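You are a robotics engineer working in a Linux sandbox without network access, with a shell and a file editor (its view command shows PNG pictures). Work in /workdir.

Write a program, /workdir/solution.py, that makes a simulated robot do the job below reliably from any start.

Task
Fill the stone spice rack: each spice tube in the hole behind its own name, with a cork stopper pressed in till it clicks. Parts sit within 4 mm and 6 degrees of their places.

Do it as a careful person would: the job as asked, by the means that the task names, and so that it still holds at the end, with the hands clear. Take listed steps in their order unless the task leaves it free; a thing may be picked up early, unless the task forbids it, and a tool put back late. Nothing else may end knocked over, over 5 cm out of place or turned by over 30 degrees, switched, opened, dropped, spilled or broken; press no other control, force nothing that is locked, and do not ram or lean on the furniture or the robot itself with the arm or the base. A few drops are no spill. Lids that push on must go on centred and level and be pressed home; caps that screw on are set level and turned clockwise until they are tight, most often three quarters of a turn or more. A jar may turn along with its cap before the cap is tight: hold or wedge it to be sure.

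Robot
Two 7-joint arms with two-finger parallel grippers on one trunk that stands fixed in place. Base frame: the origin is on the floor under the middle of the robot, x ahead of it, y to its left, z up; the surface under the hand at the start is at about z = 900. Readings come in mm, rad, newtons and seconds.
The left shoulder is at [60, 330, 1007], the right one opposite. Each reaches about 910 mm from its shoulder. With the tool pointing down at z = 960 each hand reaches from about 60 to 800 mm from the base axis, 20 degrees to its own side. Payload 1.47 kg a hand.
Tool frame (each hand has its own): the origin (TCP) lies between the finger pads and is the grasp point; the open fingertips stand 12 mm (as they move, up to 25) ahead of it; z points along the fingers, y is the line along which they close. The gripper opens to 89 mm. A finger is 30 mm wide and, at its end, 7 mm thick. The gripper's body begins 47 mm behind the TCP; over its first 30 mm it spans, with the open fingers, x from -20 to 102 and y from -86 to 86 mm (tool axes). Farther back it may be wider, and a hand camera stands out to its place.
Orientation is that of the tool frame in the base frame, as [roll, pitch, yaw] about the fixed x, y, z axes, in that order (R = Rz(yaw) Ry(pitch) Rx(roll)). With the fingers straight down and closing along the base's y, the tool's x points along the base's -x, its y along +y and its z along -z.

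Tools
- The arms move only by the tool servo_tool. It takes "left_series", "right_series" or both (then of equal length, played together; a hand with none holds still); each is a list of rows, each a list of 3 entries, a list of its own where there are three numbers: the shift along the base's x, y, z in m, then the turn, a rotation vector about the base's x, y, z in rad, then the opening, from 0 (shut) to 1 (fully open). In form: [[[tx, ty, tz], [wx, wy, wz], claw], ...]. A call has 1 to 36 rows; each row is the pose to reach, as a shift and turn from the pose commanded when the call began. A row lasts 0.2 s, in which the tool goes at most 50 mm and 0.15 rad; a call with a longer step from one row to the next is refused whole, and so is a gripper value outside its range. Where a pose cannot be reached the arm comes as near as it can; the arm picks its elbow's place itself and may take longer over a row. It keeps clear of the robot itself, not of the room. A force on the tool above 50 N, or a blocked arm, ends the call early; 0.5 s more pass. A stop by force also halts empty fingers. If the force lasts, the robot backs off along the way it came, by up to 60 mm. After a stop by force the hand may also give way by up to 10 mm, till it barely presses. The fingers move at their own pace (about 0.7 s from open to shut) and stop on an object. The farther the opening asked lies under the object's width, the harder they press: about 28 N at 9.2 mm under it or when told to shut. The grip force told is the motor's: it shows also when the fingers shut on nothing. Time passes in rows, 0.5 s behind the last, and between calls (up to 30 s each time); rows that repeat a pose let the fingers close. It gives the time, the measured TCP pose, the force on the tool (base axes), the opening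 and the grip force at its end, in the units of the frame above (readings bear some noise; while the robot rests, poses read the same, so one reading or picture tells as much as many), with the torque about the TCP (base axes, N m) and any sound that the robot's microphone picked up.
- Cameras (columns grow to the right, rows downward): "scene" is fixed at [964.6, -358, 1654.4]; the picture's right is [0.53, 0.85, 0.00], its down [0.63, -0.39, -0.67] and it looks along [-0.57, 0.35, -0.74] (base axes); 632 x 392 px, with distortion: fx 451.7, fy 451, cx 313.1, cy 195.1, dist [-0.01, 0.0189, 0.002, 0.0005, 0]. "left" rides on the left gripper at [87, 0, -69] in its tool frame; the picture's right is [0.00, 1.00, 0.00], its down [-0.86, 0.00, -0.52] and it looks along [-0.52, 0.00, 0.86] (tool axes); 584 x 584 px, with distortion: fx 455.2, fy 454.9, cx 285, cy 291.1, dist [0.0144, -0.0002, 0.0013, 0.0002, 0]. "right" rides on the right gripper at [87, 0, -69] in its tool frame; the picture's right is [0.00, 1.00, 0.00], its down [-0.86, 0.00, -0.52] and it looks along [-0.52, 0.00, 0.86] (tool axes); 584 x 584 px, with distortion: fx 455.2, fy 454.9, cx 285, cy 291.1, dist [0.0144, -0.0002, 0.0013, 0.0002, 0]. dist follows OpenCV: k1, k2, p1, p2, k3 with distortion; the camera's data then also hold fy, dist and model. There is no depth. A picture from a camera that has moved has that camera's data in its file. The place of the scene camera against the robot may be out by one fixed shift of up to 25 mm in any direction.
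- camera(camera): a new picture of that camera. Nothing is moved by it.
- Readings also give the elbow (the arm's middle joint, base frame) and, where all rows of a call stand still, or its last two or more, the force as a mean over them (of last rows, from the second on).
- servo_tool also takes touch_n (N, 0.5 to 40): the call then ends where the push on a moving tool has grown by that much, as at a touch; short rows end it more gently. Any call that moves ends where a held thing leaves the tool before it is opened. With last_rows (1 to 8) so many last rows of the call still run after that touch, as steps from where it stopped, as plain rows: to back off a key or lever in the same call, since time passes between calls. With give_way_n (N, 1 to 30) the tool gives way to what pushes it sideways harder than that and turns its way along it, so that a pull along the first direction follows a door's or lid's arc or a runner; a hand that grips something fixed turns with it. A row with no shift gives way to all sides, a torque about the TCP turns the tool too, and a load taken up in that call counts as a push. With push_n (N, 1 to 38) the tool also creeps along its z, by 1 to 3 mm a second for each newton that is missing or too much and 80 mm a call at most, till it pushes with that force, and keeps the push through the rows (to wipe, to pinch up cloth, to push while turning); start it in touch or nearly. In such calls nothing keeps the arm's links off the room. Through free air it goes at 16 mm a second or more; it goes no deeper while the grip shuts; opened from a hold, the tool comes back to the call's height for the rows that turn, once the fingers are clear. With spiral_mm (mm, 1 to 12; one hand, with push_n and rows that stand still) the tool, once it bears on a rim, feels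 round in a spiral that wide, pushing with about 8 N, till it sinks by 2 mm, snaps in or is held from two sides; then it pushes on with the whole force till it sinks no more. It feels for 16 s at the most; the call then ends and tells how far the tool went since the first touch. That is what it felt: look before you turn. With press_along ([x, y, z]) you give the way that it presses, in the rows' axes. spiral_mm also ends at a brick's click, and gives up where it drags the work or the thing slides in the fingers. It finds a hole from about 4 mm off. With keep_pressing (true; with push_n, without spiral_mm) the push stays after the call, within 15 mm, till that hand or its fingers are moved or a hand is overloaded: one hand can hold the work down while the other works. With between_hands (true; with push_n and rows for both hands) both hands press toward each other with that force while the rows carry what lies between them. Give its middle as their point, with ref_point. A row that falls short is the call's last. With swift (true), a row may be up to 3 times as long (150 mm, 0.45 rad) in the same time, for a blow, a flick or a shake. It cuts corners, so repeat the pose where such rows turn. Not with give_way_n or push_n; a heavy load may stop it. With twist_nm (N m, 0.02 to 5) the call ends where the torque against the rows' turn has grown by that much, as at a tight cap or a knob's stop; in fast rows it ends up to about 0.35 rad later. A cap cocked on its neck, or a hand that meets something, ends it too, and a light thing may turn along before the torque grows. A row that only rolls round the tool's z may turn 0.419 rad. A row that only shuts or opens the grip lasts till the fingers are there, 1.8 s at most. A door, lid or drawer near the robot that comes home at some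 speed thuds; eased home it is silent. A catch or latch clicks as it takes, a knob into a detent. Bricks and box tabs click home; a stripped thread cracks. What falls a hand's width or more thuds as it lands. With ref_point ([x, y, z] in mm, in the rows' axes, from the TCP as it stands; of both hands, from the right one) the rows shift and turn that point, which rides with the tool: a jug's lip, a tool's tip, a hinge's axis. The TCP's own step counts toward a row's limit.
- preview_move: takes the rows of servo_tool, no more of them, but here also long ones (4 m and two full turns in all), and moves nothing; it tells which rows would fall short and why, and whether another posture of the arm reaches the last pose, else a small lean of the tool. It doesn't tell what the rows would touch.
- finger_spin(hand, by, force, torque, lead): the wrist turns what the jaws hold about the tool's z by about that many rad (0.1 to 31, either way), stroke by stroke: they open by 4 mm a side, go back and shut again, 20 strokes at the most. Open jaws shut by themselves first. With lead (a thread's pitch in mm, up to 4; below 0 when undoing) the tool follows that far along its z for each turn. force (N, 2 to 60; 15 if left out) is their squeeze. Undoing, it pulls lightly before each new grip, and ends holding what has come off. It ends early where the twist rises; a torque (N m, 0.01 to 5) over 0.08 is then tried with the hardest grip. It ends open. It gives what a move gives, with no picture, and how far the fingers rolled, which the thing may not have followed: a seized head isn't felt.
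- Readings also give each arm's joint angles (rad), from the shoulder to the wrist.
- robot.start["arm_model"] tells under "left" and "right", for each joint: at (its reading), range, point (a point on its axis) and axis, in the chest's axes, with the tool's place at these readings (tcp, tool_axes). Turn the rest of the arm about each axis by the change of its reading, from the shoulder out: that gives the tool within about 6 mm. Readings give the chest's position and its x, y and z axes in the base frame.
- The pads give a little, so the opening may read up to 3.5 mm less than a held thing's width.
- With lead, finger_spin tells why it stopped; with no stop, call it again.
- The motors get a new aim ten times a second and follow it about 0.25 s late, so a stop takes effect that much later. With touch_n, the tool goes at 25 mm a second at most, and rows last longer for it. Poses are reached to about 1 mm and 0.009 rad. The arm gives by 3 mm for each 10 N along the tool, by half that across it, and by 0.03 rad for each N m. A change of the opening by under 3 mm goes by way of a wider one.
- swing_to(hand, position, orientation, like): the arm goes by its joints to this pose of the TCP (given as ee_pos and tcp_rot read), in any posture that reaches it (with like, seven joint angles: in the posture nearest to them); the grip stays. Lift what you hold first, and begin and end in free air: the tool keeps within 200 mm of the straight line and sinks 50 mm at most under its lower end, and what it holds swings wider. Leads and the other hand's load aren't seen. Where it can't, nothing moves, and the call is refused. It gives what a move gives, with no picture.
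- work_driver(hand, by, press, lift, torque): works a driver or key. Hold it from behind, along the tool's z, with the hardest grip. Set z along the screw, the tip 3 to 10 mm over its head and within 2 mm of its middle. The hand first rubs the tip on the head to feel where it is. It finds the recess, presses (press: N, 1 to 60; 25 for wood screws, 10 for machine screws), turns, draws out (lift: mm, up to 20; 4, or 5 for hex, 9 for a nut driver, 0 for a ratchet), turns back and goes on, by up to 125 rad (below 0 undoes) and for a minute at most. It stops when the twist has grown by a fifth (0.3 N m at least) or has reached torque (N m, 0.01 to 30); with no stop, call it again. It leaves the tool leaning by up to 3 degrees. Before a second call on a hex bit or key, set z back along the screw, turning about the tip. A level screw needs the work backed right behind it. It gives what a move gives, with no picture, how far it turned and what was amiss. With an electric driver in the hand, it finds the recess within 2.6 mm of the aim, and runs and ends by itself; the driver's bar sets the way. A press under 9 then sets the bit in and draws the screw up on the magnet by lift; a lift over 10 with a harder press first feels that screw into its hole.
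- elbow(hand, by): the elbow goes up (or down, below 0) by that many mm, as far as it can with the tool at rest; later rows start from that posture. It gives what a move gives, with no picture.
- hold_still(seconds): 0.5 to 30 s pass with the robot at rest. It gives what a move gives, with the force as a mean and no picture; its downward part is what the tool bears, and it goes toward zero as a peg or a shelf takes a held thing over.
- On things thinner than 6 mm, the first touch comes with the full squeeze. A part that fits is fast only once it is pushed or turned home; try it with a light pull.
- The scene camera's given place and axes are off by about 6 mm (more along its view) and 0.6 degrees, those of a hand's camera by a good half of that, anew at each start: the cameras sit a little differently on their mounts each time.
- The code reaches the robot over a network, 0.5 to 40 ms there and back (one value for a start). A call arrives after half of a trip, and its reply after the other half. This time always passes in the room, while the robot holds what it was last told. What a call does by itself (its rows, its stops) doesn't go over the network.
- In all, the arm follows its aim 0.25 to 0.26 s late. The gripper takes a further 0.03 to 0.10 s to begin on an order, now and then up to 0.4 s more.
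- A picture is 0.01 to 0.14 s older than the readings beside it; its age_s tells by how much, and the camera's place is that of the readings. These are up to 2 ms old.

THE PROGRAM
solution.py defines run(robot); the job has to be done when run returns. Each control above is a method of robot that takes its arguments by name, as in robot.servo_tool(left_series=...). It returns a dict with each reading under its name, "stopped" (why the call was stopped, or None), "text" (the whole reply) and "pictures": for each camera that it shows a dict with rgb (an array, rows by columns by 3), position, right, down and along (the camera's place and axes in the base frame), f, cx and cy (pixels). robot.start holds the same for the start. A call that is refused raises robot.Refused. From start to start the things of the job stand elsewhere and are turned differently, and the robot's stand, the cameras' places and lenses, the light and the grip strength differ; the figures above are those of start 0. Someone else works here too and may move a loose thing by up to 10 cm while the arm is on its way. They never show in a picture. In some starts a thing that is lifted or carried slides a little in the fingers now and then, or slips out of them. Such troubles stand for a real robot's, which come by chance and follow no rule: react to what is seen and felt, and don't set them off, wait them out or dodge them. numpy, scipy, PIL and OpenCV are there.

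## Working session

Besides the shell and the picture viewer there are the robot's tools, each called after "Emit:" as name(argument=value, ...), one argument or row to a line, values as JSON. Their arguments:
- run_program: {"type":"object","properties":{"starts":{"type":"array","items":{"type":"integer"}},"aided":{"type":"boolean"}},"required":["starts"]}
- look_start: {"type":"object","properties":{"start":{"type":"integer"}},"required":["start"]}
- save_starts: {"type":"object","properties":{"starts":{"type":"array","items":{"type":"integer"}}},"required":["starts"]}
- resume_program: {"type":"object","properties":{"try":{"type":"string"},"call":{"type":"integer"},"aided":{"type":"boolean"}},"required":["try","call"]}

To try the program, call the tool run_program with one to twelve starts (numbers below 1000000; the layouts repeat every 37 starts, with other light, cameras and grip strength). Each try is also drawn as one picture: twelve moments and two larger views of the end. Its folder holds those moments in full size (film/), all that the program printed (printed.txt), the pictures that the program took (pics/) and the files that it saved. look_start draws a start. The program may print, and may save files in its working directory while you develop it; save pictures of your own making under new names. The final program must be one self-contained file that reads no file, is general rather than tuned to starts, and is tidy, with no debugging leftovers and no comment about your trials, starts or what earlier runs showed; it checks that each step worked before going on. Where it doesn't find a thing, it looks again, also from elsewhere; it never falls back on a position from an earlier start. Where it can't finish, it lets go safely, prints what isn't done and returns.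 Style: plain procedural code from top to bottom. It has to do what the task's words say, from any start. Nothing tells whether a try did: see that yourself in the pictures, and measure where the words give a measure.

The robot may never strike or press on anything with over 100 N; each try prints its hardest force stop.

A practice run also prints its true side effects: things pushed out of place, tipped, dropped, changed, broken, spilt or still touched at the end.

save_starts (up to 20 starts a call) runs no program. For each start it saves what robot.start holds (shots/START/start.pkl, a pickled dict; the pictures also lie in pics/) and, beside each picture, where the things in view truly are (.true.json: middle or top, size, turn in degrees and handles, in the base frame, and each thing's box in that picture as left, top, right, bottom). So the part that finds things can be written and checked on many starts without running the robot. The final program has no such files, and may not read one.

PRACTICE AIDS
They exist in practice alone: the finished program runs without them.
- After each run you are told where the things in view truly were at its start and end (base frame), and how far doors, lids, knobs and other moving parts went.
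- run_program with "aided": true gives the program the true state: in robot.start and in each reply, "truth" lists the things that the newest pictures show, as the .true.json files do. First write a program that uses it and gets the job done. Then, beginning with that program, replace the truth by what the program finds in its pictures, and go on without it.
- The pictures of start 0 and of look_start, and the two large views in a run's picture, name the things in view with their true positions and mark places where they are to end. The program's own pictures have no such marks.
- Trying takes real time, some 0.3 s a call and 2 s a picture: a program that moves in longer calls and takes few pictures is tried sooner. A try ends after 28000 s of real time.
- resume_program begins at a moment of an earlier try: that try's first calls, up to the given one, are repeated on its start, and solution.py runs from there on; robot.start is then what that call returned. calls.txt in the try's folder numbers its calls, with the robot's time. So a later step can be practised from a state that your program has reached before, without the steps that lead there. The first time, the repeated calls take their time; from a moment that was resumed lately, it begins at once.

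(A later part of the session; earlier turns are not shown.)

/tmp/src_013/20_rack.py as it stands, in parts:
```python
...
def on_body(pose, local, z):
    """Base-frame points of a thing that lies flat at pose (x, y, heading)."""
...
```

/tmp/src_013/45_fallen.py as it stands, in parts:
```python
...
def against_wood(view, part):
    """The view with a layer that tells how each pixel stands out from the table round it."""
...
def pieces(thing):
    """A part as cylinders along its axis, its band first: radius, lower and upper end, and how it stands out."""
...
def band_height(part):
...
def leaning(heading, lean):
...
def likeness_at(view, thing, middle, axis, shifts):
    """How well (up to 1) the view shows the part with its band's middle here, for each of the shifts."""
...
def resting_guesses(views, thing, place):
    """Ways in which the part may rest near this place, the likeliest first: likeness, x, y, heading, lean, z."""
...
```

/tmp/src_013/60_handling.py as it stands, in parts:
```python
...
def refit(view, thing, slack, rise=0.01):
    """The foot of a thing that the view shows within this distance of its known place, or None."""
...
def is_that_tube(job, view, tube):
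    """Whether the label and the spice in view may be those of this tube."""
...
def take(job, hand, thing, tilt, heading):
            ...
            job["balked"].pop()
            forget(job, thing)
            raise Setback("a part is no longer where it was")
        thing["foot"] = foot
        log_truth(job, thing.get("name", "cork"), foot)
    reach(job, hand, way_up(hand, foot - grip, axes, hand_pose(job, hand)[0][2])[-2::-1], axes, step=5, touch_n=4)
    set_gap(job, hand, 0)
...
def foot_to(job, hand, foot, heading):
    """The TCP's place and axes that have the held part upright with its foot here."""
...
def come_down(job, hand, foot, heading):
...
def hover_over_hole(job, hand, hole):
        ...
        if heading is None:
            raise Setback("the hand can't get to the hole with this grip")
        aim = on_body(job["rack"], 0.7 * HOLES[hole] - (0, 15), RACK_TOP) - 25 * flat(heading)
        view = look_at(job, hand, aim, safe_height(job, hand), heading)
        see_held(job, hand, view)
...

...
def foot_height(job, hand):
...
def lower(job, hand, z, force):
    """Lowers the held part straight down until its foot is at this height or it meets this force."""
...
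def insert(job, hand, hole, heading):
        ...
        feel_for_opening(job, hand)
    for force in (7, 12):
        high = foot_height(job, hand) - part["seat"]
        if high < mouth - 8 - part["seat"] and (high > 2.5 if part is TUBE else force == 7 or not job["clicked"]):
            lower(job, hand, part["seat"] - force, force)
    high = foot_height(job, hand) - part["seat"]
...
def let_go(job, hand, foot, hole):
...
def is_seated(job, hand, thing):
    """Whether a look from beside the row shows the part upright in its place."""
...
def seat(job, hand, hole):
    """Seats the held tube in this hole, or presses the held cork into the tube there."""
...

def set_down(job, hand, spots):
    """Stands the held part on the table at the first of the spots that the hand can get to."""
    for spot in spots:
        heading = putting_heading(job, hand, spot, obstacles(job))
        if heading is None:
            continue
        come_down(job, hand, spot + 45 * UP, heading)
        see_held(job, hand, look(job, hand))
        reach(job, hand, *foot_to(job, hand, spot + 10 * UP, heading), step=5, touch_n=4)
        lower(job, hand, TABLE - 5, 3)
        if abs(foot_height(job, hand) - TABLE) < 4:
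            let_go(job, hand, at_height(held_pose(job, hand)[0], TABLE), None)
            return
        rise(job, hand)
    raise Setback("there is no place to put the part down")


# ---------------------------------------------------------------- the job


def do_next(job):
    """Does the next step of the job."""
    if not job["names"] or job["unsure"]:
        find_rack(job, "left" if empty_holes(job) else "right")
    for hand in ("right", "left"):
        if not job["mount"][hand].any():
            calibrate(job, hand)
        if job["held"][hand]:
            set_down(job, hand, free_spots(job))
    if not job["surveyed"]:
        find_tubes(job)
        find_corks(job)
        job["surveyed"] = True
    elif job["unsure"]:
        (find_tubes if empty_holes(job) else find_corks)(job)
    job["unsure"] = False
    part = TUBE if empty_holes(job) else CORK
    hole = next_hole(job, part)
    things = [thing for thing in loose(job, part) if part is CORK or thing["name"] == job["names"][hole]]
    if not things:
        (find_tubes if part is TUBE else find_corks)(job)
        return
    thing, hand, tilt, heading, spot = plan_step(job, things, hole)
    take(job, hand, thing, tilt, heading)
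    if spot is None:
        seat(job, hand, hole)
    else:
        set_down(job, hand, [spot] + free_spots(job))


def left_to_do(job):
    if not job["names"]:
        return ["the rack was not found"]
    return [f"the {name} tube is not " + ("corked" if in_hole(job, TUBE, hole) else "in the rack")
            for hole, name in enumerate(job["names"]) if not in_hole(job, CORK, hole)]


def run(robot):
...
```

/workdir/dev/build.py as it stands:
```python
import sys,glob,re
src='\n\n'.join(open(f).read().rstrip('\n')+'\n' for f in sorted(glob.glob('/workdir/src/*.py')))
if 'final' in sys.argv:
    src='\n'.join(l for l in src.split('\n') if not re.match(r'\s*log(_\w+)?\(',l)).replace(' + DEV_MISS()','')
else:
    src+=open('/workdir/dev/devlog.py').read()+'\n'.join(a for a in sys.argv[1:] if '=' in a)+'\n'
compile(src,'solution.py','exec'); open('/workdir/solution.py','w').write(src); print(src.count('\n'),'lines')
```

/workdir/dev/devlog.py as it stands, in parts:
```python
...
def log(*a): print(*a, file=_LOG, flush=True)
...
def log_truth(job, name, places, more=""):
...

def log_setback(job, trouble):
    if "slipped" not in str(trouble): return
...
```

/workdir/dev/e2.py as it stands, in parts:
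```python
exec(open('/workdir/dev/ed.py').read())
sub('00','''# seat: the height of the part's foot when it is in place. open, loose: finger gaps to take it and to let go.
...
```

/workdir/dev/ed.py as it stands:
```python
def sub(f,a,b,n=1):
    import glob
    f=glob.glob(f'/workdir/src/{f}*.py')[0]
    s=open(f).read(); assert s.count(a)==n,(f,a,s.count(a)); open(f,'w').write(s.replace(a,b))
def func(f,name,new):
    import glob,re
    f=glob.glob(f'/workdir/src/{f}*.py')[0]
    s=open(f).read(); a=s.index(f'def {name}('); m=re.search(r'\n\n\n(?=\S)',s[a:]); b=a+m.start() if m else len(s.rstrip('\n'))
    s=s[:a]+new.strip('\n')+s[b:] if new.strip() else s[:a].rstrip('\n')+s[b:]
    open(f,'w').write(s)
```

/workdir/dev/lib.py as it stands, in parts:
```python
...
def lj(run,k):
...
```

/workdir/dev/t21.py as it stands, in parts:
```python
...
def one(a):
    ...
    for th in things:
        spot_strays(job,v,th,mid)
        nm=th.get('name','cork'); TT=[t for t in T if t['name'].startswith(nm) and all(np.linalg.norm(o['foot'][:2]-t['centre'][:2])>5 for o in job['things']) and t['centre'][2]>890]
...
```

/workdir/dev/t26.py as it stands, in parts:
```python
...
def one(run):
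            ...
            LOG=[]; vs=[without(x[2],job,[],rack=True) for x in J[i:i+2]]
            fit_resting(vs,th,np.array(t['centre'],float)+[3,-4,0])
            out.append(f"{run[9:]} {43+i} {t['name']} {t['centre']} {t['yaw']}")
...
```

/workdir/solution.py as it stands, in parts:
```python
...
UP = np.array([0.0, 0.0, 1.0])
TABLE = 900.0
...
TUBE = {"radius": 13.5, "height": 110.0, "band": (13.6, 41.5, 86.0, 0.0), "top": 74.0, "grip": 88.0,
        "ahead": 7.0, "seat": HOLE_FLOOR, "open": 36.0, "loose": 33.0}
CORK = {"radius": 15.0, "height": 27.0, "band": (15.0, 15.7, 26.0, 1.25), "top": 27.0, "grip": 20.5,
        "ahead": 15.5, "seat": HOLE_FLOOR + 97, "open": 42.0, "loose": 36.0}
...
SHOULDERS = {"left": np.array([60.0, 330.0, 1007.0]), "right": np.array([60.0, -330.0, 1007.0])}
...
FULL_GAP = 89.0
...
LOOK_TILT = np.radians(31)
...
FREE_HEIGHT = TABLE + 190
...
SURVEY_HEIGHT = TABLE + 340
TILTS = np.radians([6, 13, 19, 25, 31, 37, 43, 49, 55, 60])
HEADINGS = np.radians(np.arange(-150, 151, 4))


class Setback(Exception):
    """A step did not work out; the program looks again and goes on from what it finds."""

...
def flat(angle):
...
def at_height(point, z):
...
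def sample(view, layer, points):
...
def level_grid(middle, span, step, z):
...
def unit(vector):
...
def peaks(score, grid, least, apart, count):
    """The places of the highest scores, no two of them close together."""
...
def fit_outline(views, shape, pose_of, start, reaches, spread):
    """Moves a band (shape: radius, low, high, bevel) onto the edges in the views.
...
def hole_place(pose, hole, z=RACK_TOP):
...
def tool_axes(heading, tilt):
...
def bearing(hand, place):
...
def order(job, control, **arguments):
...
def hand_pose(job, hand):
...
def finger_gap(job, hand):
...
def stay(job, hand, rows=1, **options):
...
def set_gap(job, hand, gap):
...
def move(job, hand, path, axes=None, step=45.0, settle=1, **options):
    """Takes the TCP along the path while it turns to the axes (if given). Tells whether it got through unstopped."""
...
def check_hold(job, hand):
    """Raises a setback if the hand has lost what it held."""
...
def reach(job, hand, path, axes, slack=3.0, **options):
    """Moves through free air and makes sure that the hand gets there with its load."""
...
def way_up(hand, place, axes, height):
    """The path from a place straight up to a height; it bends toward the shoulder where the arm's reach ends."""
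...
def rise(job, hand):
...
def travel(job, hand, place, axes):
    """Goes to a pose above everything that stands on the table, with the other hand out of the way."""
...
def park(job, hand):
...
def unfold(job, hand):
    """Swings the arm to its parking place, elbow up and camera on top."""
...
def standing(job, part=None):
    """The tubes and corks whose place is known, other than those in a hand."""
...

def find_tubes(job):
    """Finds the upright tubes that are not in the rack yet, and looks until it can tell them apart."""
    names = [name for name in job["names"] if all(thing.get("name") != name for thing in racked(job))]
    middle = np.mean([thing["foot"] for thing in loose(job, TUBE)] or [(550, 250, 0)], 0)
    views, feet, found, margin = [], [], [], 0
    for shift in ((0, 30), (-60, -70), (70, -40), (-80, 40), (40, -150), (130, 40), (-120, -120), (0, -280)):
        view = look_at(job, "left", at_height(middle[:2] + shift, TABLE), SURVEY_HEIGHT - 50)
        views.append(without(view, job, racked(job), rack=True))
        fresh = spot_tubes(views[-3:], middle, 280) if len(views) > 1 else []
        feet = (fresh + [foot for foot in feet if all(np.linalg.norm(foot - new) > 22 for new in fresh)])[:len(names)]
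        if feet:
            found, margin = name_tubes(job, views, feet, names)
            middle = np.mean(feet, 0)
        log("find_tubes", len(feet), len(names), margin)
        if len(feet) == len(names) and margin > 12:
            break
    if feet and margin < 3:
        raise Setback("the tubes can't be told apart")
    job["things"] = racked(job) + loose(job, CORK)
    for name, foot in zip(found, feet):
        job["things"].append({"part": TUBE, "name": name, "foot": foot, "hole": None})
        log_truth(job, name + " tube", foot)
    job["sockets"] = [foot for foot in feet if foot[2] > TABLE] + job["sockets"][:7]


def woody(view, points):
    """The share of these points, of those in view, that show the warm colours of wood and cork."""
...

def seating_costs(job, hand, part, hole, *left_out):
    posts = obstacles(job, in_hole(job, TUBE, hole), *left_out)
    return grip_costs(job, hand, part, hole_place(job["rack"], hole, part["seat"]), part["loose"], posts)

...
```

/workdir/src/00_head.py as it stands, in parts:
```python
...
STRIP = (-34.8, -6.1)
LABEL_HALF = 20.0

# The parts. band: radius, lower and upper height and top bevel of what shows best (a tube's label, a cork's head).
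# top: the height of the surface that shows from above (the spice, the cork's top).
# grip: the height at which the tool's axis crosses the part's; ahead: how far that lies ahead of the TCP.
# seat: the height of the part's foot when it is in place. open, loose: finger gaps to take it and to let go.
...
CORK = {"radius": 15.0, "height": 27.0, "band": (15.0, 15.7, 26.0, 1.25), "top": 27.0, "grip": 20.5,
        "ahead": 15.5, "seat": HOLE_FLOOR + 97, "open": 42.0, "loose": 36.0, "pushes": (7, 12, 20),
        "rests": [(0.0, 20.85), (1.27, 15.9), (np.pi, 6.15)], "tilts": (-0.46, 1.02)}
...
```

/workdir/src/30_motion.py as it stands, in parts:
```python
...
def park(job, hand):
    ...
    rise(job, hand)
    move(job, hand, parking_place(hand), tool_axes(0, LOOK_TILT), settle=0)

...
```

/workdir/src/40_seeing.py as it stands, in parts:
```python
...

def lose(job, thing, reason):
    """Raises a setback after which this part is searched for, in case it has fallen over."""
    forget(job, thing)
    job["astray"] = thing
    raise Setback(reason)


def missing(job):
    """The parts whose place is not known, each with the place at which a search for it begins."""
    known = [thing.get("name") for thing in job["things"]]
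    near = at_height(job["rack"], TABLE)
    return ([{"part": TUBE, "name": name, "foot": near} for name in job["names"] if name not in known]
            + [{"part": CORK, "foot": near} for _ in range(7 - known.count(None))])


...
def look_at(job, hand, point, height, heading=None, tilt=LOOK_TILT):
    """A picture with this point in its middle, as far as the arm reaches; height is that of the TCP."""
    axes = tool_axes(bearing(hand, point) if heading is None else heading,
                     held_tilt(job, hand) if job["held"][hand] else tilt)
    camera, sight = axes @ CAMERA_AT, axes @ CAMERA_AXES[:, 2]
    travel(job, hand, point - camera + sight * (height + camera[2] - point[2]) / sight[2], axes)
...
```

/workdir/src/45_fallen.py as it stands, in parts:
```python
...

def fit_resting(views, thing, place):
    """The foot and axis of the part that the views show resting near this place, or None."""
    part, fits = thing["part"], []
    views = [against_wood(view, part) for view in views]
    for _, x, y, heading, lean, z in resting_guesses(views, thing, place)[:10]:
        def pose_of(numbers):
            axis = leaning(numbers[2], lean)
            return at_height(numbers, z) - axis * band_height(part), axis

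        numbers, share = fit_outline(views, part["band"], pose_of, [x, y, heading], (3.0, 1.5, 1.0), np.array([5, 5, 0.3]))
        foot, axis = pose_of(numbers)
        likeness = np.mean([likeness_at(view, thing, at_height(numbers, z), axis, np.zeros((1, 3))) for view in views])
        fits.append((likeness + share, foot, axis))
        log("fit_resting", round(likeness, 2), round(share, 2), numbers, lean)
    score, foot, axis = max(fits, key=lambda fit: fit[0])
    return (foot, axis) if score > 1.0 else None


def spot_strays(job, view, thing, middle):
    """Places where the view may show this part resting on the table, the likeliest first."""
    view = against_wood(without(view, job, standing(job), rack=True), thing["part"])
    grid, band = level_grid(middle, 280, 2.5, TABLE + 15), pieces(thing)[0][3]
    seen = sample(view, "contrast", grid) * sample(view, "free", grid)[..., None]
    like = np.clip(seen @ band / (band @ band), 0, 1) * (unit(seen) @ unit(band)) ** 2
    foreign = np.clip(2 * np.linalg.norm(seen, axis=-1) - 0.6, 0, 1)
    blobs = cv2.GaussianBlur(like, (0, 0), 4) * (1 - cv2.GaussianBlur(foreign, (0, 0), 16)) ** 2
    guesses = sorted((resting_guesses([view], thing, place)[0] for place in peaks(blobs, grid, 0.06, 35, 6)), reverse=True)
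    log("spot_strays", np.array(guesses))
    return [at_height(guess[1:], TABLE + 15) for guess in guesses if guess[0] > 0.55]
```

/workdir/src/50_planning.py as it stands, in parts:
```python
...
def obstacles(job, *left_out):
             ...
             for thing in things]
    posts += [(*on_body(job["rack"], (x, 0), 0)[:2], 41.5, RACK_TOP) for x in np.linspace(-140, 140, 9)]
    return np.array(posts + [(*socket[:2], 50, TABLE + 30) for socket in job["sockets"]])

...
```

```bash
cd /workdir && cat > dev/e3.py <<'EOF'
exec(open('/workdir/dev/ed.py').read())
func('40','lose','''
def lose(job, thing, reason):
    """Raises a setback after which this part is searched for, beginning at its last place."""
    forget(job, thing)
    job["lost"] = thing
    raise Setback(reason)
''')
func('40','missing','''
def missing(job):
    """The tubes, and one of the corks, whose place is not known."""
    known = [thing.get("name") for thing in job["things"]]
    tubes = [{"part": TUBE, "name": name} for name in job["names"] if name not in known]
    return tubes + [{"part": CORK}] * (known.count(None) < 7)
''')
func('40','find_tubes','''
def find_tubes(job):
    """Finds the upright tubes that are not in the rack yet, and looks until it can tell them apart."""
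    names = [name for name in job["names"] if all(thing.get("name") != name for thing in racked(job))]
    expected = [thing["foot"] for thing in loose(job, TUBE) + [job["lost"]] if thing and thing["part"] is TUBE]
    views, feet, found, margin = [], [], [], 0
    for shift in ((0, 30), (-60, -70), (70, -40), (-80, 40), (40, -150), (130, 40), (-120, -120), (0, -280)):
        unseen = [place for place in expected if all(np.linalg.norm((place - foot)[:2]) > 22 for foot in feet)]
        middle = np.mean(unseen or feet or [(550, 250, 0)], 0)
        view = look_at(job, "left", at_height(middle[:2] + shift, TABLE), SURVEY_HEIGHT - 50)
        views.append(without(view, job, racked(job), rack=True))
        fresh = spot_tubes(views[-3:], middle, 280) if len(views) > 1 else []
        feet = (fresh + [foot for foot in feet if all(np.linalg.norm(foot - new) > 22 for new in fresh)])[:len(names)]
        if feet:
            found, margin = name_tubes(job, views, feet, names)
        log("find_tubes", len(feet), len(names), margin)
        if len(feet) == len(names) and margin > 12:
            break
    if feet and margin < 3:
        raise Setback("the tubes can't be told apart")
    job["things"] = racked(job) + loose(job, CORK)
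    for name, foot in zip(found, feet):
        job["things"].append({"part": TUBE, "name": name, "foot": foot, "hole": None})
        log_truth(job, name + " tube", foot)
    job["sockets"] = [foot for foot in feet if foot[2] > TABLE] + job["sockets"][:7]
''')
func('45','fit_resting','''
def fit_resting(views, thing, place):
    """The foot and axis of the part that the views show resting near this place, or None."""
    part, fits = thing["part"], []
    views, weight = [against_wood(view, part) for view in views], 1.0 if part is CORK else 0.3
    for _, x, y, heading, lean, z in resting_guesses(views, thing, place)[:10]:
        def pose_of(numbers):
            axis = leaning(numbers[2], lean)
            return at_height(numbers, z) - axis * band_height(part), axis

        numbers, share = fit_outline(views, part["band"], pose_of, [x, y, heading], (3, 1.5, 1), np.array([5, 5, 0.3]))
        foot, axis = pose_of(numbers)
        likeness = np.mean([likeness_at(view, thing, at_height(numbers, z), axis, np.zeros((1, 3))) for view in views])
        fits.append((likeness + weight * (share - 0.5), foot, axis))
        log("fit_resting", round(likeness, 2), round(share, 2), numbers, lean)
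    score, foot, axis = max(fits, key=lambda fit: fit[0])
    return (foot, axis) if score > 0.5 else None
''')
func('45','spot_strays','''
def spot_strays(job, view, thing, middle):
    """Places where the view may show this part resting on the table, the likeliest first."""
    view = against_wood(without(view, job, standing(job), rack=True), thing["part"])
    grid, band = level_grid(middle, 280, 2.5, TABLE + 15), pieces(thing)[0][3]
    seen = sample(view, "contrast", grid) * sample(view, "free", grid)[..., None]
    like = np.clip(seen @ band / (band @ band), 0, 1) * (unit(seen) @ unit(band)) ** 2
    foreign = np.clip(2 * np.linalg.norm(seen, axis=-1) - 0.6, 0, 1)
    blobs = cv2.GaussianBlur(like, (0, 0), 4) * (1 - cv2.GaussianBlur(foreign, (0, 0), 16)) ** 2
    guesses = [resting_guesses([view], thing, place)[0] for place in peaks(blobs, grid, 0.06, 35, 6)]
    log("spot_strays", np.array(guesses))
    least = 0.6 if thing["part"] is CORK else 0.42
    return [at_height(guess[1:], TABLE + 15) for guess in sorted(guesses, reverse=True) if guess[0] > least]


def nearer_hand(place):
    return "left" if place[1] > 0 else "right"


def find_fallen(job, thing, last_place):
    """Searches the table for a part, working outward from its last place; gives its foot and axis, or None."""
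    spots = [np.array([x, y, TABLE]) for x in (480, 740) for y in (-450, -175, 100, 380)]
    tried = []
    for spot in [at_height(last_place, TABLE)] + sorted(spots, key=lambda spot: np.linalg.norm(spot - last_place)):
        for place in spot_strays(job, look_at(job, nearer_hand(spot), spot, SURVEY_HEIGHT), thing, spot)[:3]:
            hand = nearer_hand(place)
            if place[0] > 280 and np.linalg.norm(place - SHOULDERS[hand]) < 800 \\
                    and all(np.linalg.norm(place - other) > 8 for other in tried):
                tried.append(place)
                views = [look_at(job, hand, place, FREE_HEIGHT + higher, tilt=tilt)
                         for higher, tilt in ((0, LOOK_TILT), (40, 0.17))]
                pose = fit_resting([without(view, job, standing(job), rack=True) for view in views], thing, place)
                if pose:
                    log_fallen(job, thing, pose)
                    return pose
    return None
''')
func('50','next_hole','''
def fitting(job, part, hole):
    """The loose parts of this kind that may go to this hole now."""
    if in_hole(job, part, hole) or (part is CORK and not in_hole(job, TUBE, hole)):
        return []
    return [thing for thing in loose(job, part) if part is CORK or thing["name"] == job["names"][hole]]


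def as_if_seated(job, seats):
    """The job as it will stand once these seats (kind of part and hole) are taken."""
    more = [{"part": part, "hole": hole, "foot": hole_place(job["rack"], hole, part["seat"])} for part, hole in seats]
    return {**job, "things": job["things"] + more}


def next_hole(job, part, holes):
    """The one of these holes to fill next: the row is filled from the end that leaves the hands the most room."""
    totals = []
    for sequence in (holes, holes[::-1]):
        total = 0
        for k, hole in enumerate(sequence):
            later = as_if_seated(job, [(part, before) for before in sequence[:k]])
            total += min(20, *(best_carry(0 * TILTS[:, None], seating_costs(later, hand, part, hole))[0]
                               + 4 * ((hand == "left") != (part is TUBE)) for hand in SHOULDERS))
        totals.append((total, sequence[0]))
    log("next_hole", totals)
    return min(totals)[1]


def when_done(job):
    return as_if_seated(job, [(part, hole) for part in (TUBE, CORK) for hole in range(7)
                              if not in_hole(job, part, hole)])


def awkwardness(job, thing):
    return min(taking_costs(job, hand, thing).min() for hand in SHOULDERS)


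def in_the_way(job):
    """A cork that the filled rack would hem in, or the tube beside a cork that is hemmed in already, or None."""
    for cork in loose(job, CORK):
        gaps = [np.linalg.norm(hole_place(job["rack"], hole, TABLE) - cork["foot"]) for hole in range(7)]
        later = awkwardness(when_done(job), cork) if min(gaps) < 130 else 0
        if later > 6:
            now = awkwardness(job, cork)
            log("in_the_way", cork["foot"], now, later)
            if now < later - 2:
                return cork
            uncorked = [tube for tube in racked(job) if not in_hole(job, CORK, tube["hole"])]
            if np.isinf(now) and uncorked and np.isfinite(awkwardness(as_if_gone(job, uncorked), cork)):
                return min(uncorked, key=lambda tube: gaps[tube["hole"]])
    return None
''')
sub('50','''def next_hole(job, part, holes):''','''def as_if_gone(job, things):
    return {**job, "things": [thing for thing in job["things"] if all(thing is not gone for gone in things)]}


def next_hole(job, part, holes):''')
sub('50','''def seating_costs(job, hand, part, hole, *left_out):
    posts = obstacles(job, in_hole(job, TUBE, hole), *left_out)
''','''def seating_costs(job, hand, part, hole):
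    posts = obstacles(job, in_hole(job, TUBE, hole))
''')
func('50','plan_step','''
def cheapest(plans):
    """The best of these plans, each of which begins with its cost, without that cost."""
    best = min(plans, key=lambda plan: plan[0], default=[np.inf])
    log("plan", [x.get("name", "cork") if isinstance(x, dict) else np.round(x, 2) if isinstance(x, float) else x for x in best])
    if np.isinf(best[0]):
        raise Setback("no hand can get there")
    return best[1:]


def plan_step(job, things, hole):
    """How to get one of the things on toward the hole: tilt, heading, thing, hand and a spot on the table or None.

    The way leads over a spot on the table where the hand that takes the thing can't seat it well with that grip.
    """
    part = things[0]["part"]
    seating = {hand: seating_costs(job, hand, part, hole) for hand in SHOULDERS}
    taking = [(thing, hand, taking_costs(job, hand, thing)) for thing in things for hand in SHOULDERS]
    plans = [(*best_carry(take + (hand != job["working"]), seating[hand]), thing, hand, None)
             for thing, hand, take in taking]
    if min(plan[0] for plan in plans) > 6:
        thing, hand, take = min(taking, key=lambda option: option[2].min())
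        for spot in free_spots(job, thing):
            there = {side: grip_costs(job, side, part, spot, part["open"], obstacles(job, thing)) for side in SHOULDERS}
            onward = min(best_carry(there[side], seating[side])[0] for side in SHOULDERS)
            cost, tilt, heading = best_carry(take, there[hand])
            plans.append((cost + onward + 4, tilt, heading, thing, hand, spot))
    return cheapest(plans)


def plan_aside(job, thing):
    """Like plan_step, to a spot on the table where the thing stays easy to take."""
    part, posts, plans = thing["part"], obstacles(when_done(job), thing), []
    for hand in SHOULDERS:
        take = taking_costs(job, hand, thing)
        plans += [(*best_carry(take, grip_costs(job, hand, part, spot, part["open"], posts)), thing, hand, spot)
                  for spot in free_spots(job, thing)]
    return cheapest(plans)


def low_grip(height, tilt):
    """Where in the tool frame a point at this height over the table lies when the fingertips just clear the table."""
    room, slant = height - 2, abs(np.sin(tilt)) + 1e-6
    overlap = max((room - 15 * slant) / np.cos(tilt), 3)
    aside = np.clip(15 - (room - overlap * np.cos(tilt)) / slant, 0, 15)
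    return np.array([-np.sign(tilt) * aside, 0, 25 - overlap])


def plan_turn(job, part, foot, axis):
    """How to grip a fallen part so that a change of tilt turns it up: hand, heading, tilt and that change.

    One that is upside down gets a quarter turn. One that lies the wrong way round for that is only put elsewhere.
    """
    lean, middle, plans = np.arccos(axis[2]), foot + part["grip"] * axis, []
    points, posts = hand_points(part["open"] + 10), obstacles(job)
    for hand, tilt in itertools.product(SHOULDERS, np.radians(np.arange(-24, 58, 3))):
        costs = heading_costs(job, hand, middle, low_grip(middle[2] - TABLE, tilt), tilt, points, posts)
        for sense in (1, -1):
            heading = np.arctan2(sense * axis[1], sense * axis[0]) if lean < 3 else HEADINGS[costs.argmin()]
            turn = sense * (lean if lean < 3 else 1.4)
            turn *= part["tilts"][0] < tilt + turn < part["tilts"][1]
            if abs(heading) < HEADINGS[-1]:
                cost = costs[np.abs(HEADINGS - heading).argmin()] + abs(tilt - 0.3) + abs(tilt + turn - 0.3)
                plans.append((cost + 20 * (turn == 0), hand, heading, tilt, turn))
    return cheapest(plans)
''')
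func('60','take','''
def close_on(job, hand, thing, place, axes):
    """Goes down to this pose and shuts the fingers on the part."""
    part = thing["part"]
    reach(job, hand, way_up(hand, place, axes, hand_pose(job, hand)[0][2])[-2::-1], axes, step=5, touch_n=4)
    set_gap(job, hand, 0)
    if abs(finger_gap(job, hand) - 2 * part["radius"] + 1) > 3:
        set_gap(job, hand, part["open"])
        lose(job, thing, "the fingers did not close on the part")


def take(job, hand, thing, tilt, heading):
    """Grips a standing part from above and lifts it."""
    part, axes = thing["part"], tool_axes(heading, tilt)
    grip = axes @ foot_in_tool(part, tilt)
    job["gap"][hand], job["trying"] = part["open"], (thing["foot"], heading)
    travel(job, hand, thing["foot"] - grip, axes)
    for above in (55,) if part is TUBE else (150, 55):
        reach(job, hand, way_up(hand, thing["foot"] - grip + above * UP, axes, hand_pose(job, hand)[0][2])[::-1],
              axes, touch_n=4)
        view = look(job, hand)
        if above > 100:
            note_corks(job, view, thing["foot"], 130)
        foot = refit(view, thing, 6 if part is TUBE else 12)
        if foot is None or (part is TUBE and not is_that_tube(job, view, thing)):
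            lose(job, thing, "a part is no longer where it was")
        thing["foot"] = foot
        log_truth(job, thing.get("name", "cork"), foot)
    close_on(job, hand, thing, foot - grip, axes)
    note_hold(job, hand, thing, look(job, hand))
    rise(job, hand)
''')
sub('60','''            raise Setback("the hand can't get to the hole with this grip")
''','''            raise Setback("the hand can't get to the hole with this grip")
        job["trying"] = (seat, heading)
''')
sub('60','''    for force in (7, 12):
''','''    for force in part["pushes"]:
''')
sub('60','''            lower(job, hand, part["seat"] - force, force)''','''            lower(job, hand, part["seat"] - min(force, 14), force)''')
sub('60','''                forget(job, thing)
                raise Setback("a part does not sit where it was put")
            return
        rise(job, hand)
''','''                lose(job, thing, "a part does not sit where it was put")
            return
        job["balked"].append(job["trying"])
        rise(job, hand)
''')
func('60','set_down','''
def set_down(job, hand, spots):
    """Puts the held part on the table at the first of the spots that the hand can get to."""
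    for spot in spots:
        heading = putting_heading(job, hand, spot, obstacles(job))
        if heading is None:
            continue
        job["trying"] = (spot, heading)
        come_down(job, hand, spot + 45 * UP, heading)
        if "skin" in job["held"][hand]:
            see_held(job, hand, look(job, hand))
        reach(job, hand, *foot_to(job, hand, spot + 14 * UP, heading), step=5, touch_n=4)
        lower(job, hand, TABLE - 10, 3)
        if abs(foot_height(job, hand) - TABLE) < 8:
            let_go(job, hand, at_height(held_pose(job, hand)[0], TABLE), None)
            return
        rise(job, hand)
    raise Setback("there is no place to put the part down")


def turn_up(job, thing, foot, axis):
    """Takes a fallen part, turns it toward upright and puts it down. Tells whether it stands."""
    part = thing["part"]
    hand, heading, tilt, turn = plan_turn(job, part, foot, axis)
    middle, axes = foot + part["grip"] * axis, tool_axes(heading, tilt)
    grip, lean, up = low_grip(middle[2] - TABLE, tilt), np.arccos(axis[2]) - abs(turn), UP @ tool_axes(0, tilt + turn)
    thing["foot"], job["gap"][hand], job["trying"] = middle, part["open"] + 10, (middle, heading)
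    travel(job, hand, middle - axes @ grip, axes)
    close_on(job, hand, thing, middle - axes @ grip, axes)
    depths = [(part["grip"] - end) * np.cos(lean) + radius * np.sin(lean)
              for radius, *ends, _ in pieces(thing) for end in ends]
    fingertips = ((grip - hand_points(2 * part["radius"])) @ up).max() + 1
    job["held"][hand] = {"thing": thing, "part": part, "foot": grip - max(*depths, fingertips) * up, "axis": up}
    set_down(job, hand, free_spots(job))
    return lean < 0.1


def recover(job, thing):
    """Searches for a part that is missing and stands it up if it has fallen."""
    thing["foot"] = job["lost"]["foot"] if job["lost"] else at_height(job["rack"], TABLE)
    for _ in range(4):
        pose = find_fallen(job, thing, thing["foot"])
        if pose is None:
            return
        thing.update(foot=at_height(pose[0], TABLE), hole=None)
        if pose[1][2] > 0.9 or turn_up(job, thing, *pose):
            job["things"].append(thing)
            return
''')
s=open('/workdir/src/60_handling.py').read()
s=s[:s.index('# ---------------------------------------------------------------- the job')].rstrip('\n')+'\n'
open('/workdir/src/60_handling.py','w').write(s)
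open('/workdir/src/70_job.py','w').write('''# ---------------------------------------------------------------- the job


def take_stock(job):
    """Empties the hands, finds the rack and the parts, and stands up any that have fallen."""
    find_rack(job, "left" if job["held"]["right"] or (empty_holes(job) and not job["held"]["left"]) else "right")
    for hand in ("right", "left"):
        if not job["mount"][hand].any():
            calibrate(job, hand)
        if job["held"][hand]:
            set_down(job, hand, free_spots(job))
    if empty_holes(job):
        find_tubes(job)
    if not job["lost"]:
        find_corks(job)
    for thing in missing(job):
        recover(job, thing)
    job["lost"] = None


def next_plan(job):
    """The plan for the next part and the hole it is meant for: the tubes come first, then the corks."""
    thing = in_the_way(job)
    if thing:
        return plan_aside(job, thing), None
    for part in (TUBE, CORK):
        holes = [hole for hole in range(7) if fitting(job, part, hole)]
        if holes:
            hole = next_hole(job, part, holes)
            return plan_step(job, fitting(job, part, hole), hole), hole
    raise Setback("a part is missing")


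def do_next(job):
    (tilt, heading, thing, hand, spot), hole = next_plan(job)
    take(job, hand, thing, tilt, heading)
    if spot is None:
        seat(job, hand, hole)
    else:
        set_down(job, hand, [spot] + free_spots(job))


def note_setback(job, trouble):
    """Reports a setback; the way in which the hand last came at something is avoided from now on."""
    print("Setback:", trouble)
    log("SETBACK", trouble)
    job["balked"] += [job["trying"]] if job["trying"] else []
    job["trying"] = None


def withdraw(job, hand):
    """Puts down what the hand still holds and takes it clear of everything."""
    for _ in range(3):
        try:
            if job["held"][hand]:
                set_down(job, hand, free_spots(job))
            park(job, hand)
            return
        except (Setback, job["robot"].Refused) as trouble:
            note_setback(job, trouble)


def left_to_do(job):
    if not job["names"]:
        return ["the rack was not found"]
    return [f"the {name} tube is not " + ("corked" if in_hole(job, TUBE, hole) else "in the rack")
            for hole, name in enumerate(job["names"]) if not in_hole(job, CORK, hole)]


def run(robot):
    job = {"robot": robot, "now": dict(robot.start), "working": None, "clicked": False,
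           "gap": dict.fromkeys(SHOULDERS, FULL_GAP), "held": dict.fromkeys(SHOULDERS),
           "mount": dict.fromkeys(SHOULDERS, np.zeros(6)), "rack": None, "names": None, "things": [], "lost": None,
           "sockets": [], "pots": [], "extent": np.zeros((0, 2)), "trying": None, "balked": []}
    for hand in ("right", "left"):
        unfold(job, hand)
    sure, most, setbacks = False, 0, 0
    for _ in range(MOST_STEPS):
        if not left_to_do(job) or setbacks >= MOST_SETBACKS:
            break
        try:
            if not sure:
                take_stock(job)
            sure = True
            do_next(job)
            job["trying"] = None
        except (Setback, robot.Refused) as trouble:
            note_setback(job, trouble)
            sure, setbacks = False, setbacks + 1
        if len(racked(job)) > most:
            most, setbacks = len(racked(job)), 0
    for hand in SHOULDERS:
        withdraw(job, hand)
    print("Not done: " + "; ".join(left_to_do(job)) if left_to_do(job) else "The rack is filled and corked.")
''')
sub('00','''HEADINGS = np.radians(np.arange(-150, 151, 4))
''','''HEADINGS = np.radians(np.arange(-150, 151, 4))

# When to give up: steps in all, and setbacks in a row.
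MOST_STEPS, MOST_SETBACKS = 70, 6
''')
EOF
python dev/e3.py && python - <<'EOF'
s=open('/workdir/dev/devlog.py').read()
s=s[:s.index('def log_setback')]+'''def log_fallen(job, thing, pose):
    c = pose[0] + pose[1] * thing["part"]["height"] / 2
    T = [t for t in _N["truth"] if t["name"].endswith(("tube", "stopper"))]
    t = min(T, key=lambda t: np.linalg.norm(c - t["centre"])) if T else None
    log("FALLEN", thing.get("name", "cork"), c, pose[1], t and (t["name"], t["centre"], t["yaw"], t["tilt"]))
DROPS = ()
_take = take
def take(job, hand, thing, tilt, heading):
    _take(job, hand, thing, tilt, heading)
    _N["takes"] = _N.get("takes", 0) + 1
    if _N["takes"] in DROPS:
        rng = np.random.default_rng(int(thing["foot"][0]))
        p, R = hand_pose(job, hand)
        if thing["part"] is TUBE:
            s = free_spots(job)[rng.integers(2)]; travel(job, hand, s, tool_axes(bearing(hand, s), tilt))
        else:
            move(job, hand, p - UP * rng.uniform(60, 130), touch_n=4)
        d = flat(rng.uniform(0, 7)) * rng.uniform(0, 15) + UP * rng.uniform(0, 10)
        order(job, "servo_tool", **{hand + "_series": [[(d * (i + 1) / 1000).tolist(), [0, 0, 0], 0.0 if i < 1 else 0.5] for i in range(4)]})
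        move(job, hand, hand_pose(job, hand)[0] + 30 * UP); stay(job, hand)
        log("DROPPED", thing.get("name", "cork"), hand_pose(job, hand)[0])
        check_hold(job, hand)
'''
open('/workdir/dev/devlog.py','w').write(s)
EOF
python dev/build.py && python -m pyflakes solution.py | head
```

```text
1773 lines
python3.13: No module named pyflakes
```

```bash
cd /workdir && grep -l "left the tool" runs/*/log.txt; for f in $(grep -l "left the tool" runs/0{07,08,09,10,11,12}*/log.txt); do echo $f; grep -B7 -A2 "left the tool" $f | cut -c1-260; done; grep -c SLID runs/01[12]*/log.txt
```

```text
runs/011_start8/log.txt
runs/011_start8/log.txt
TRUTH cork [ 569.96 -229.42  900.  ] [-0.04 -0.42] 
  #373 t646.0 servo r {'touch_n': 4} [ 558.8 -232.7  986.9] [ 9.9 43.1] F [0.5, -0.3, 1.0] g 42.4 el [  40 -296 1299] q [-0.3 -0.2  0.5  2.6  0.5  0.1 -0.4] 
  PIC 88 right cpu 58
refit None [ 0.26 -0.05 -0.  ] 0.95
TRUTH cork [ 570.22 -229.48  900.  ] [ 0.22 -0.48] 
  #375 t649.3 servo r {'touch_n': 4} [ 560.7 -230.6  931.1] [ 9.8 42.7] F [-1.1, -0.3, -0.4] g 42.4 el [  92 -310 1302] q [-0.  -0.1  0.4  2.6  0.7 -0.2 -0.5] 
  #376 t650.2 servo r  [ 560.7 -230.8  931. ] [ 9.8 42.7] F [-0.1, -0.6, 0.3] g 29.3 el [  92 -310 1302] q [-0.  -0.1  0.4  2.6  0.7 -0.2 -0.5] 
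  #377 t653.2 servo r  [ 560.7 -231.  1090.3] [ 9.8 42.7] F [0.7, -0.9, -0.7] g 0.0 el [  -5 -273 1292] q [-0.4 -0.4  0.6  2.4  0.5  0.4 -0.3] ['heard: thud', 'stopped in row 7 (right hand): the held thing left the tool; the commanded pose is now the measured 
SETBACK a part slipped out of the fingers
  #378 t653.9 servo r  [ 560.7 -229.  1091.6] [ 9.9 42.8] F [-0.7, 1.1, -0.3] g 0.0 el [  -5 -273 1292] q [-0.4 -0.4  0.6  2.4  0.5  0.4 -0.3] ['stopped in row 1 (right hand): the held thing left the tool; the commanded pose is now the measured one']
  #379 t656.0 servo r  [ 679.8  -87.4 1241. ] [21.4 30.7] F [-0.5, -0.4, -0.5] g 0.0 el [ 234 -312 1247] q [-0.1  0.5  0.8  0.9 -0.5  1.3  0.2] 
  #380 t656.7 servo r  [ 679.8  -87.2 1241.3] [21.4 30.7] F [0.0, 0.0, 0.4] g 0.0 el [ 234 -312 1247] q [-0.1  0.5  0.8  0.9 -0.5  1.3  0.2] 
runs/011_start15/log.txt:0
runs/011_start18/log.txt:0
runs/011_start23/log.txt:5
runs/011_start8/log.txt:8
runs/012_start1/log.txt:4
runs/012_start2/log.txt:0
runs/012_start21/log.txt:3
runs/012_start22/log.txt:6
runs/012_start23/log.txt:3
runs/012_start3/log.txt:0
runs/012_start33/log.txt:3
runs/012_start35/log.txt:1
runs/012_start4/log.txt:0
runs/012_start5/log.txt:1
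runs/012_start6/log.txt:0
runs/012_start7/log.txt:0grep: runs/007*/log.txt: No such file or directory
```

```bash
cd /workdir && cat > dev/e4.py <<'EOF'
exec(open('/workdir/dev/ed.py').read())
func('50','held_tilt','''
def held_tilt(job, hand, otherwise=LOOK_TILT):
    """The tilt at which the held part is upright; for an empty hand, the other tilt given."""
    held = job["held"][hand]
    return np.arctan2(held["axis"][0], -held["axis"][2]) if held else otherwise
''')
sub('40','''    axes = tool_axes(bearing(hand, point) if heading is None else heading,
                     held_tilt(job, hand) if job["held"][hand] else tilt)
''','''    axes = tool_axes(bearing(hand, point) if heading is None else heading, held_tilt(job, hand, tilt))
''')
sub('30','''    move(job, hand, parking_place(hand), tool_axes(0, LOOK_TILT), settle=0)''','''    move(job, hand, parking_place(hand), tool_axes(0, held_tilt(job, hand)), settle=0)''')
func('60','recover','''
def recover(job, thing):
    """Searches for a part that is missing and stands it up if it has fallen; a tube may have dropped into its hole."""
    if thing["part"] is TUBE:
        hole = job["names"].index(thing["name"])
        thing.update(foot=hole_place(job["rack"], hole, HOLE_FLOOR), hole=hole)
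        if is_seated(job, nearer_hand(thing["foot"]), thing):
            job["things"].append(thing)
            return
    thing.update(foot=job["lost"]["foot"] if job["lost"] else at_height(job["rack"], TABLE), hole=None)
    for _ in range(4):
        pose = find_fallen(job, thing, thing["foot"])
        if pose is None:
            return
        thing["foot"] = at_height(pose[0], TABLE)
        if pose[1][2] > 0.9 or turn_up(job, thing, *pose):
            job["things"].append(thing)
            return
''')
EOF
python dev/e4.py && python dev/build.py 'DROPS=(2,10,13)' && cat > dev/t27.py <<'EOF'
exec(open('/workdir/dev/lib.py').read())
def log(*a):
    if a[0] in('plan','in_the_way'): print(*a)
job,h,v=lj('013_start46',43); job['trying']=None
job['things']=[t for t in job['things'] if t['part'] is TUBE]
for part,(lean,z) in ((TUBE,TUBE['rests'][0]),(CORK,CORK['rests'][1]),(CORK,CORK['rests'][2])):
    for xy in ((500,-150),(720,-300)):
      for hd in (0,1.2,2.0,3.1):
        a=leaning(hd,lean); t=time.time()
        try: plan_turn(job,part,np.array([*xy,TABLE+z])-a*band_height(part),a)
        except Setback as e: print(e)
print(time.time()-t)
for k in (45,60,80,100):
    job,h,v=lj('012_start35',k); t=time.time(); x=in_the_way(job); print(k,len(racked(job)),x and x['foot'],time.time()-t)
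    if x: plan_aside(job,x)
EOF
python dev/t27.py
```

```text
1779 lines
plan [np.float64(1.61), 'right', np.float64(0.0), np.float64(-0.31), np.float64(1.57)]
plan [np.float64(2.79), 'right', np.float64(1.2), np.float64(-0.31), np.float64(1.57)]
plan [np.float64(2.16), 'right', np.float64(2.0), np.float64(-0.31), np.float64(1.57)]
plan [np.float64(20.63), 'right', np.float64(-0.04), np.float64(0.1), np.float64(-0.0)]
plan [np.float64(29.03), 'right', np.float64(0.0), np.float64(0.31), np.float64(0.0)]
plan [np.float64(29.63), 'right', np.float64(1.2), np.float64(0.31), np.float64(0.0)]
plan [np.float64(6.19), 'right', np.float64(-1.14), np.float64(0.94), np.float64(-1.57)]
plan [np.float64(10.58), 'right', np.float64(-0.04), np.float64(0.94), np.float64(-1.57)]
plan [np.float64(1.31), 'right', np.float64(0.0), np.float64(-0.26), np.float64(1.27)]
plan [np.float64(1.42), 'right', np.float64(1.2), np.float64(-0.26), np.float64(1.27)]
plan [np.float64(1.87), 'right', np.float64(2.0), np.float64(-0.26), np.float64(1.27)]
plan [np.float64(20.11), 'right', np.float64(-0.04), np.float64(0.31), np.float64(-0.0)]
plan [np.float64(29.03), 'right', np.float64(0.0), np.float64(0.31), np.float64(0.0)]
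plan [np.float64(29.57), 'right', np.float64(1.2), np.float64(0.31), np.float64(0.0)]
plan [np.float64(11.34), 'right', np.float64(2.0), np.float64(-0.26), np.float64(1.27)]
plan [np.float64(10.28), 'right', np.float64(-0.04), np.float64(0.84), np.float64(-1.27)]
plan [np.float64(1.4), 'right', np.float64(0.38), np.float64(-0.42), np.float64(1.4)]
plan [np.float64(1.4), 'right', np.float64(0.38), np.float64(-0.42), np.float64(1.4)]
plan [np.float64(1.4), 'right', np.float64(0.38), np.float64(-0.42), np.float64(1.4)]
plan [np.float64(1.4), 'right', np.float64(0.38), np.float64(-0.42), np.float64(1.4)]
plan [np.float64(10.4), 'right', np.float64(0.03), np.float64(0.94), np.float64(-1.4)]
plan [np.float64(10.4), 'right', np.float64(0.03), np.float64(0.94), np.float64(-1.4)]
plan [np.float64(10.4), 'right', np.float64(0.03), np.float64(0.94), np.float64(-1.4)]
plan [np.float64(10.4), 'right', np.float64(0.03), np.float64(0.94), np.float64(-1.4)]
0.13586997985839844
in_the_way [ 736.69 -273.62  900.  ] inf inf
45 3 None 0.21481966972351074
in_the_way [ 736.69 -273.62  900.  ] inf inf
60 5 None 0.20142126083374023
in_the_way [ 736.69 -273.62  900.  ] inf inf
80 8 None 0.18864917755126953
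in_the_way [ 736.98 -274.18  900.  ] inf inf
100 12 None 0.19928884506225586
```

```bash
cd /workdir && cat > dev/t28.py <<'EOF'
exec(open('/workdir/dev/lib.py').read())
job,h,v=lj('012_start35',45)
print(job['rack'],job['pots'],[(t.get('name'),t['foot'][:2].round(),t['hole']) for t in job['things']], job['balked'])
c=min(loose(job,CORK),key=lambda t:np.linalg.norm(t['foot'][:2]-[737,-274]))
print('local',(c['foot'][:2]-job['rack'][:2])@np.array([flat(job['rack'][2])[:2],flat(job['rack'][2]+np.pi/2)[:2]]).T)
for name,st in (('now',job),('no tubes',as_if_gone(job,racked(job))),('alone',as_if_gone(job,[t for t in job['things'] if t is not c]))):
    k=taking_costs(st,'right',c); print(name,k.min(1),np.degrees(HEADINGS[k.argmin(1)]))
print([(t['name'],t['centre']) for t in job['truth'] if 'rack' in t['name'] or 'pot' in t['name']])
EOF
python dev/t28.py; grep -n "TRUTH rack\|find_rack 0\|^plan\|SETB" runs/012_start35/log.txt | cut -c1-150 | head -40
```

```text
[709.34 -81.56   4.79] [array([ 820. , -552.5,  900. ])] [('allspice', array([ 730., -166.]), 5), ('ginger', array([ 734., -209.]), 6), (None, array([ 609., -327.]), None), (None, array([ 581., -246.]), None), (None, array([ 797., -372.]), None), (None, array([ 521., -349.]), None), (None, array([ 570., -473.]), None), (None, array([ 737., -274.]), None), (None, array([ 517., -172.]), None), ('orange peel', array([ 727., -123.]), 4), ('star anise', array([558., 231.]), None), ('cardamom', array([616., 251.]), None), ('cloves', array([609., 156.]), None), ('cinnamon', array([555., 183.]), None)] []
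local [193.63  12.04]
now [inf inf inf inf inf inf inf inf inf inf] [-150. -150. -150. -150. -150. -150. -150. -150. -150. -150.]
no tubes [inf inf inf inf inf inf inf inf inf inf] [-150. -150. -150. -150. -150. -150. -150. -150. -150. -150.]
alone [inf inf inf inf inf inf inf inf inf inf] [-150. -150. -150. -150. -150. -150. -150. -150. -150. -150.]
[('stone spice rack', [710.0, -82.0, 919.0])]
6:find_rack 0 [708.85 -78.91   4.78] 1.0 True 413 0.009887695
11:TRUTH rack [-1.15  3.09] 0.0
38:TRUTH rack [-1.42  0.34] 0.5
65:TRUTH rack [-0.74  0.47] 0.5
118:plan 6 ginger right 0.4 [31. 82.] None
143:TRUTH rack [-1.59  0.08] 0.5
155:plan 5 allspice left 11.2 [ 13. -70.] [520. -80. 900.]
180:plan 5 allspice left 4.0 [ 55. -42.] None
205:TRUTH rack [-1.14  0.37] 0.5
217:plan 4 orange peel left 5.0 [49.  2.] None
239:SETBACK the left hand was held up on its way
244:find_rack 0 [709.57 -81.42   4.79] 1.0 True 279 2.0365562
249:TRUTH rack [-0.43  0.58] 0.5
280:plan 4 orange peel left 3.0 [ 49. -34.] None
305:TRUTH rack [-0.81  0.36] 0.6
317:plan 3 cardamom left 3.7 [37. 10.] None
341:SETBACK the left hand was held up on its way
346:find_rack 0 [709.33 -81.5    4.79] 1.0 True 254 3.0207157
351:TRUTH rack [-0.67  0.5 ] 0.5
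379:plan 3 cardamom left 2.2 [ 43. -34.] None
404:TRUTH rack [-0.74  0.43] 0.5
416:plan 2 star anise left 2.6 [ 37. -70.] None
441:TRUTH rack [-0.66  0.64] 0.5
455:plan 1 cloves left 1.3 [ 31. -18.] None
480:TRUTH rack [-0.68  0.49] 0.5
492:plan 0 cinnamon left 0.9 [ 31. -18.] None
517:TRUTH rack [-0.79  0.19] 0.5
529:plan 0 None right 2.1 [37. 10.] None
560:TRUTH rack [-1.22 -0.06] 0.5
575:plan 1 None right 1.4 [37. 18.] None
604:TRUTH rack [-1.14  0.07] 0.5
619:plan 2 None right 1.2 [ 37. -14.] None
649:TRUTH rack [-1.17  0.17] 0.5
665:plan 3 None right 1.2 [37.  2.] None
697:TRUTH rack [-0.87  0.23] 0.5
711:plan 4 None right 1.4 [37.  2.] None
741:TRUTH rack [-1.08  0.38] 0.5
755:plan 5 None right 6.4 [ 43. -42.] None
785:TRUTH rack [-1.3   0.56] 0.5
799:plan 6 None left inf [   6. -150.] None
```

```bash
cd /workdir && cat > dev/e5.py <<'EOF'
exec(open('/workdir/dev/ed.py').read())
sub('50','''    posts += [(*on_body(job["rack"], (x, 0), 0)[:2], 41.5, RACK_TOP) for x in np.linspace(-140, 140, 9)]
''','''    posts += [(*on_body(job["rack"], (x, y), 0)[:2], radius, RACK_TOP) for x, y, radius in RACK_DISCS]
''')
sub('00','''LABEL_HALF = 20.0
''','''LABEL_HALF = 20.0
# Discs that cover the rack as seen from above: x, y, radius.
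RACK_DISCS = [(x, 0, 41.5) for x in np.linspace(-117, 117, 8)] + [
    (i * x, j * y, radius) for x, y, radius in ((139, 19, 20), (152, 32, 7)) for i in (1, -1) for j in (1, -1)]
''')
sub('00','"open": 42.0','"open": 39.5')
EOF
python dev/e5.py; python dev/t28.py | tail -5; python dev/t27.py | tail -12
```

```text
local [193.63  12.04]
now [ inf  inf  inf 1.71 2.22 1.95 2.07 2.64 2.92  inf] [-150. -150. -150.   62.   54.   54.   54.   50.   38. -150.]
no tubes [1.75 1.14 0.82 0.72 2.22 1.95 2.07 2.64 2.92  inf] [  70.   70.   66.   66.   54.   54.   54.   50.   38. -150.]
alone [1.75 1.14 0.82 0.72 2.22 1.95 2.07 2.64 2.85 2.76] [70. 70. 66. 66. 54. 54. 54. 50. 42. 38.]
[('stone spice rack', [710.0, -82.0, 919.0])]
plan [np.float64(1.4), 'right', np.float64(0.38), np.float64(-0.42), np.float64(1.4)]
plan [np.float64(1.4), 'right', np.float64(0.38), np.float64(-0.42), np.float64(1.4)]
plan [np.float64(1.4), 'right', np.float64(0.38), np.float64(-0.42), np.float64(1.4)]
plan [np.float64(10.4), 'right', np.float64(0.03), np.float64(0.94), np.float64(-1.4)]
plan [np.float64(10.4), 'right', np.float64(0.03), np.float64(0.94), np.float64(-1.4)]
plan [np.float64(10.4), 'right', np.float64(0.03), np.float64(0.94), np.float64(-1.4)]
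plan [np.float64(10.4), 'right', np.float64(0.03), np.float64(0.94), np.float64(-1.4)]
0.11270546913146973
45 3 None 0.06632471084594727
60 5 None 0.07173275947570801
80 8 None 0.05165529251098633
100 12 None 0.06038832664489746
```

```bash
cd /workdir && python dev/build.py 'DROPS=(2,10,13)'
```

```text
1782 lines
```

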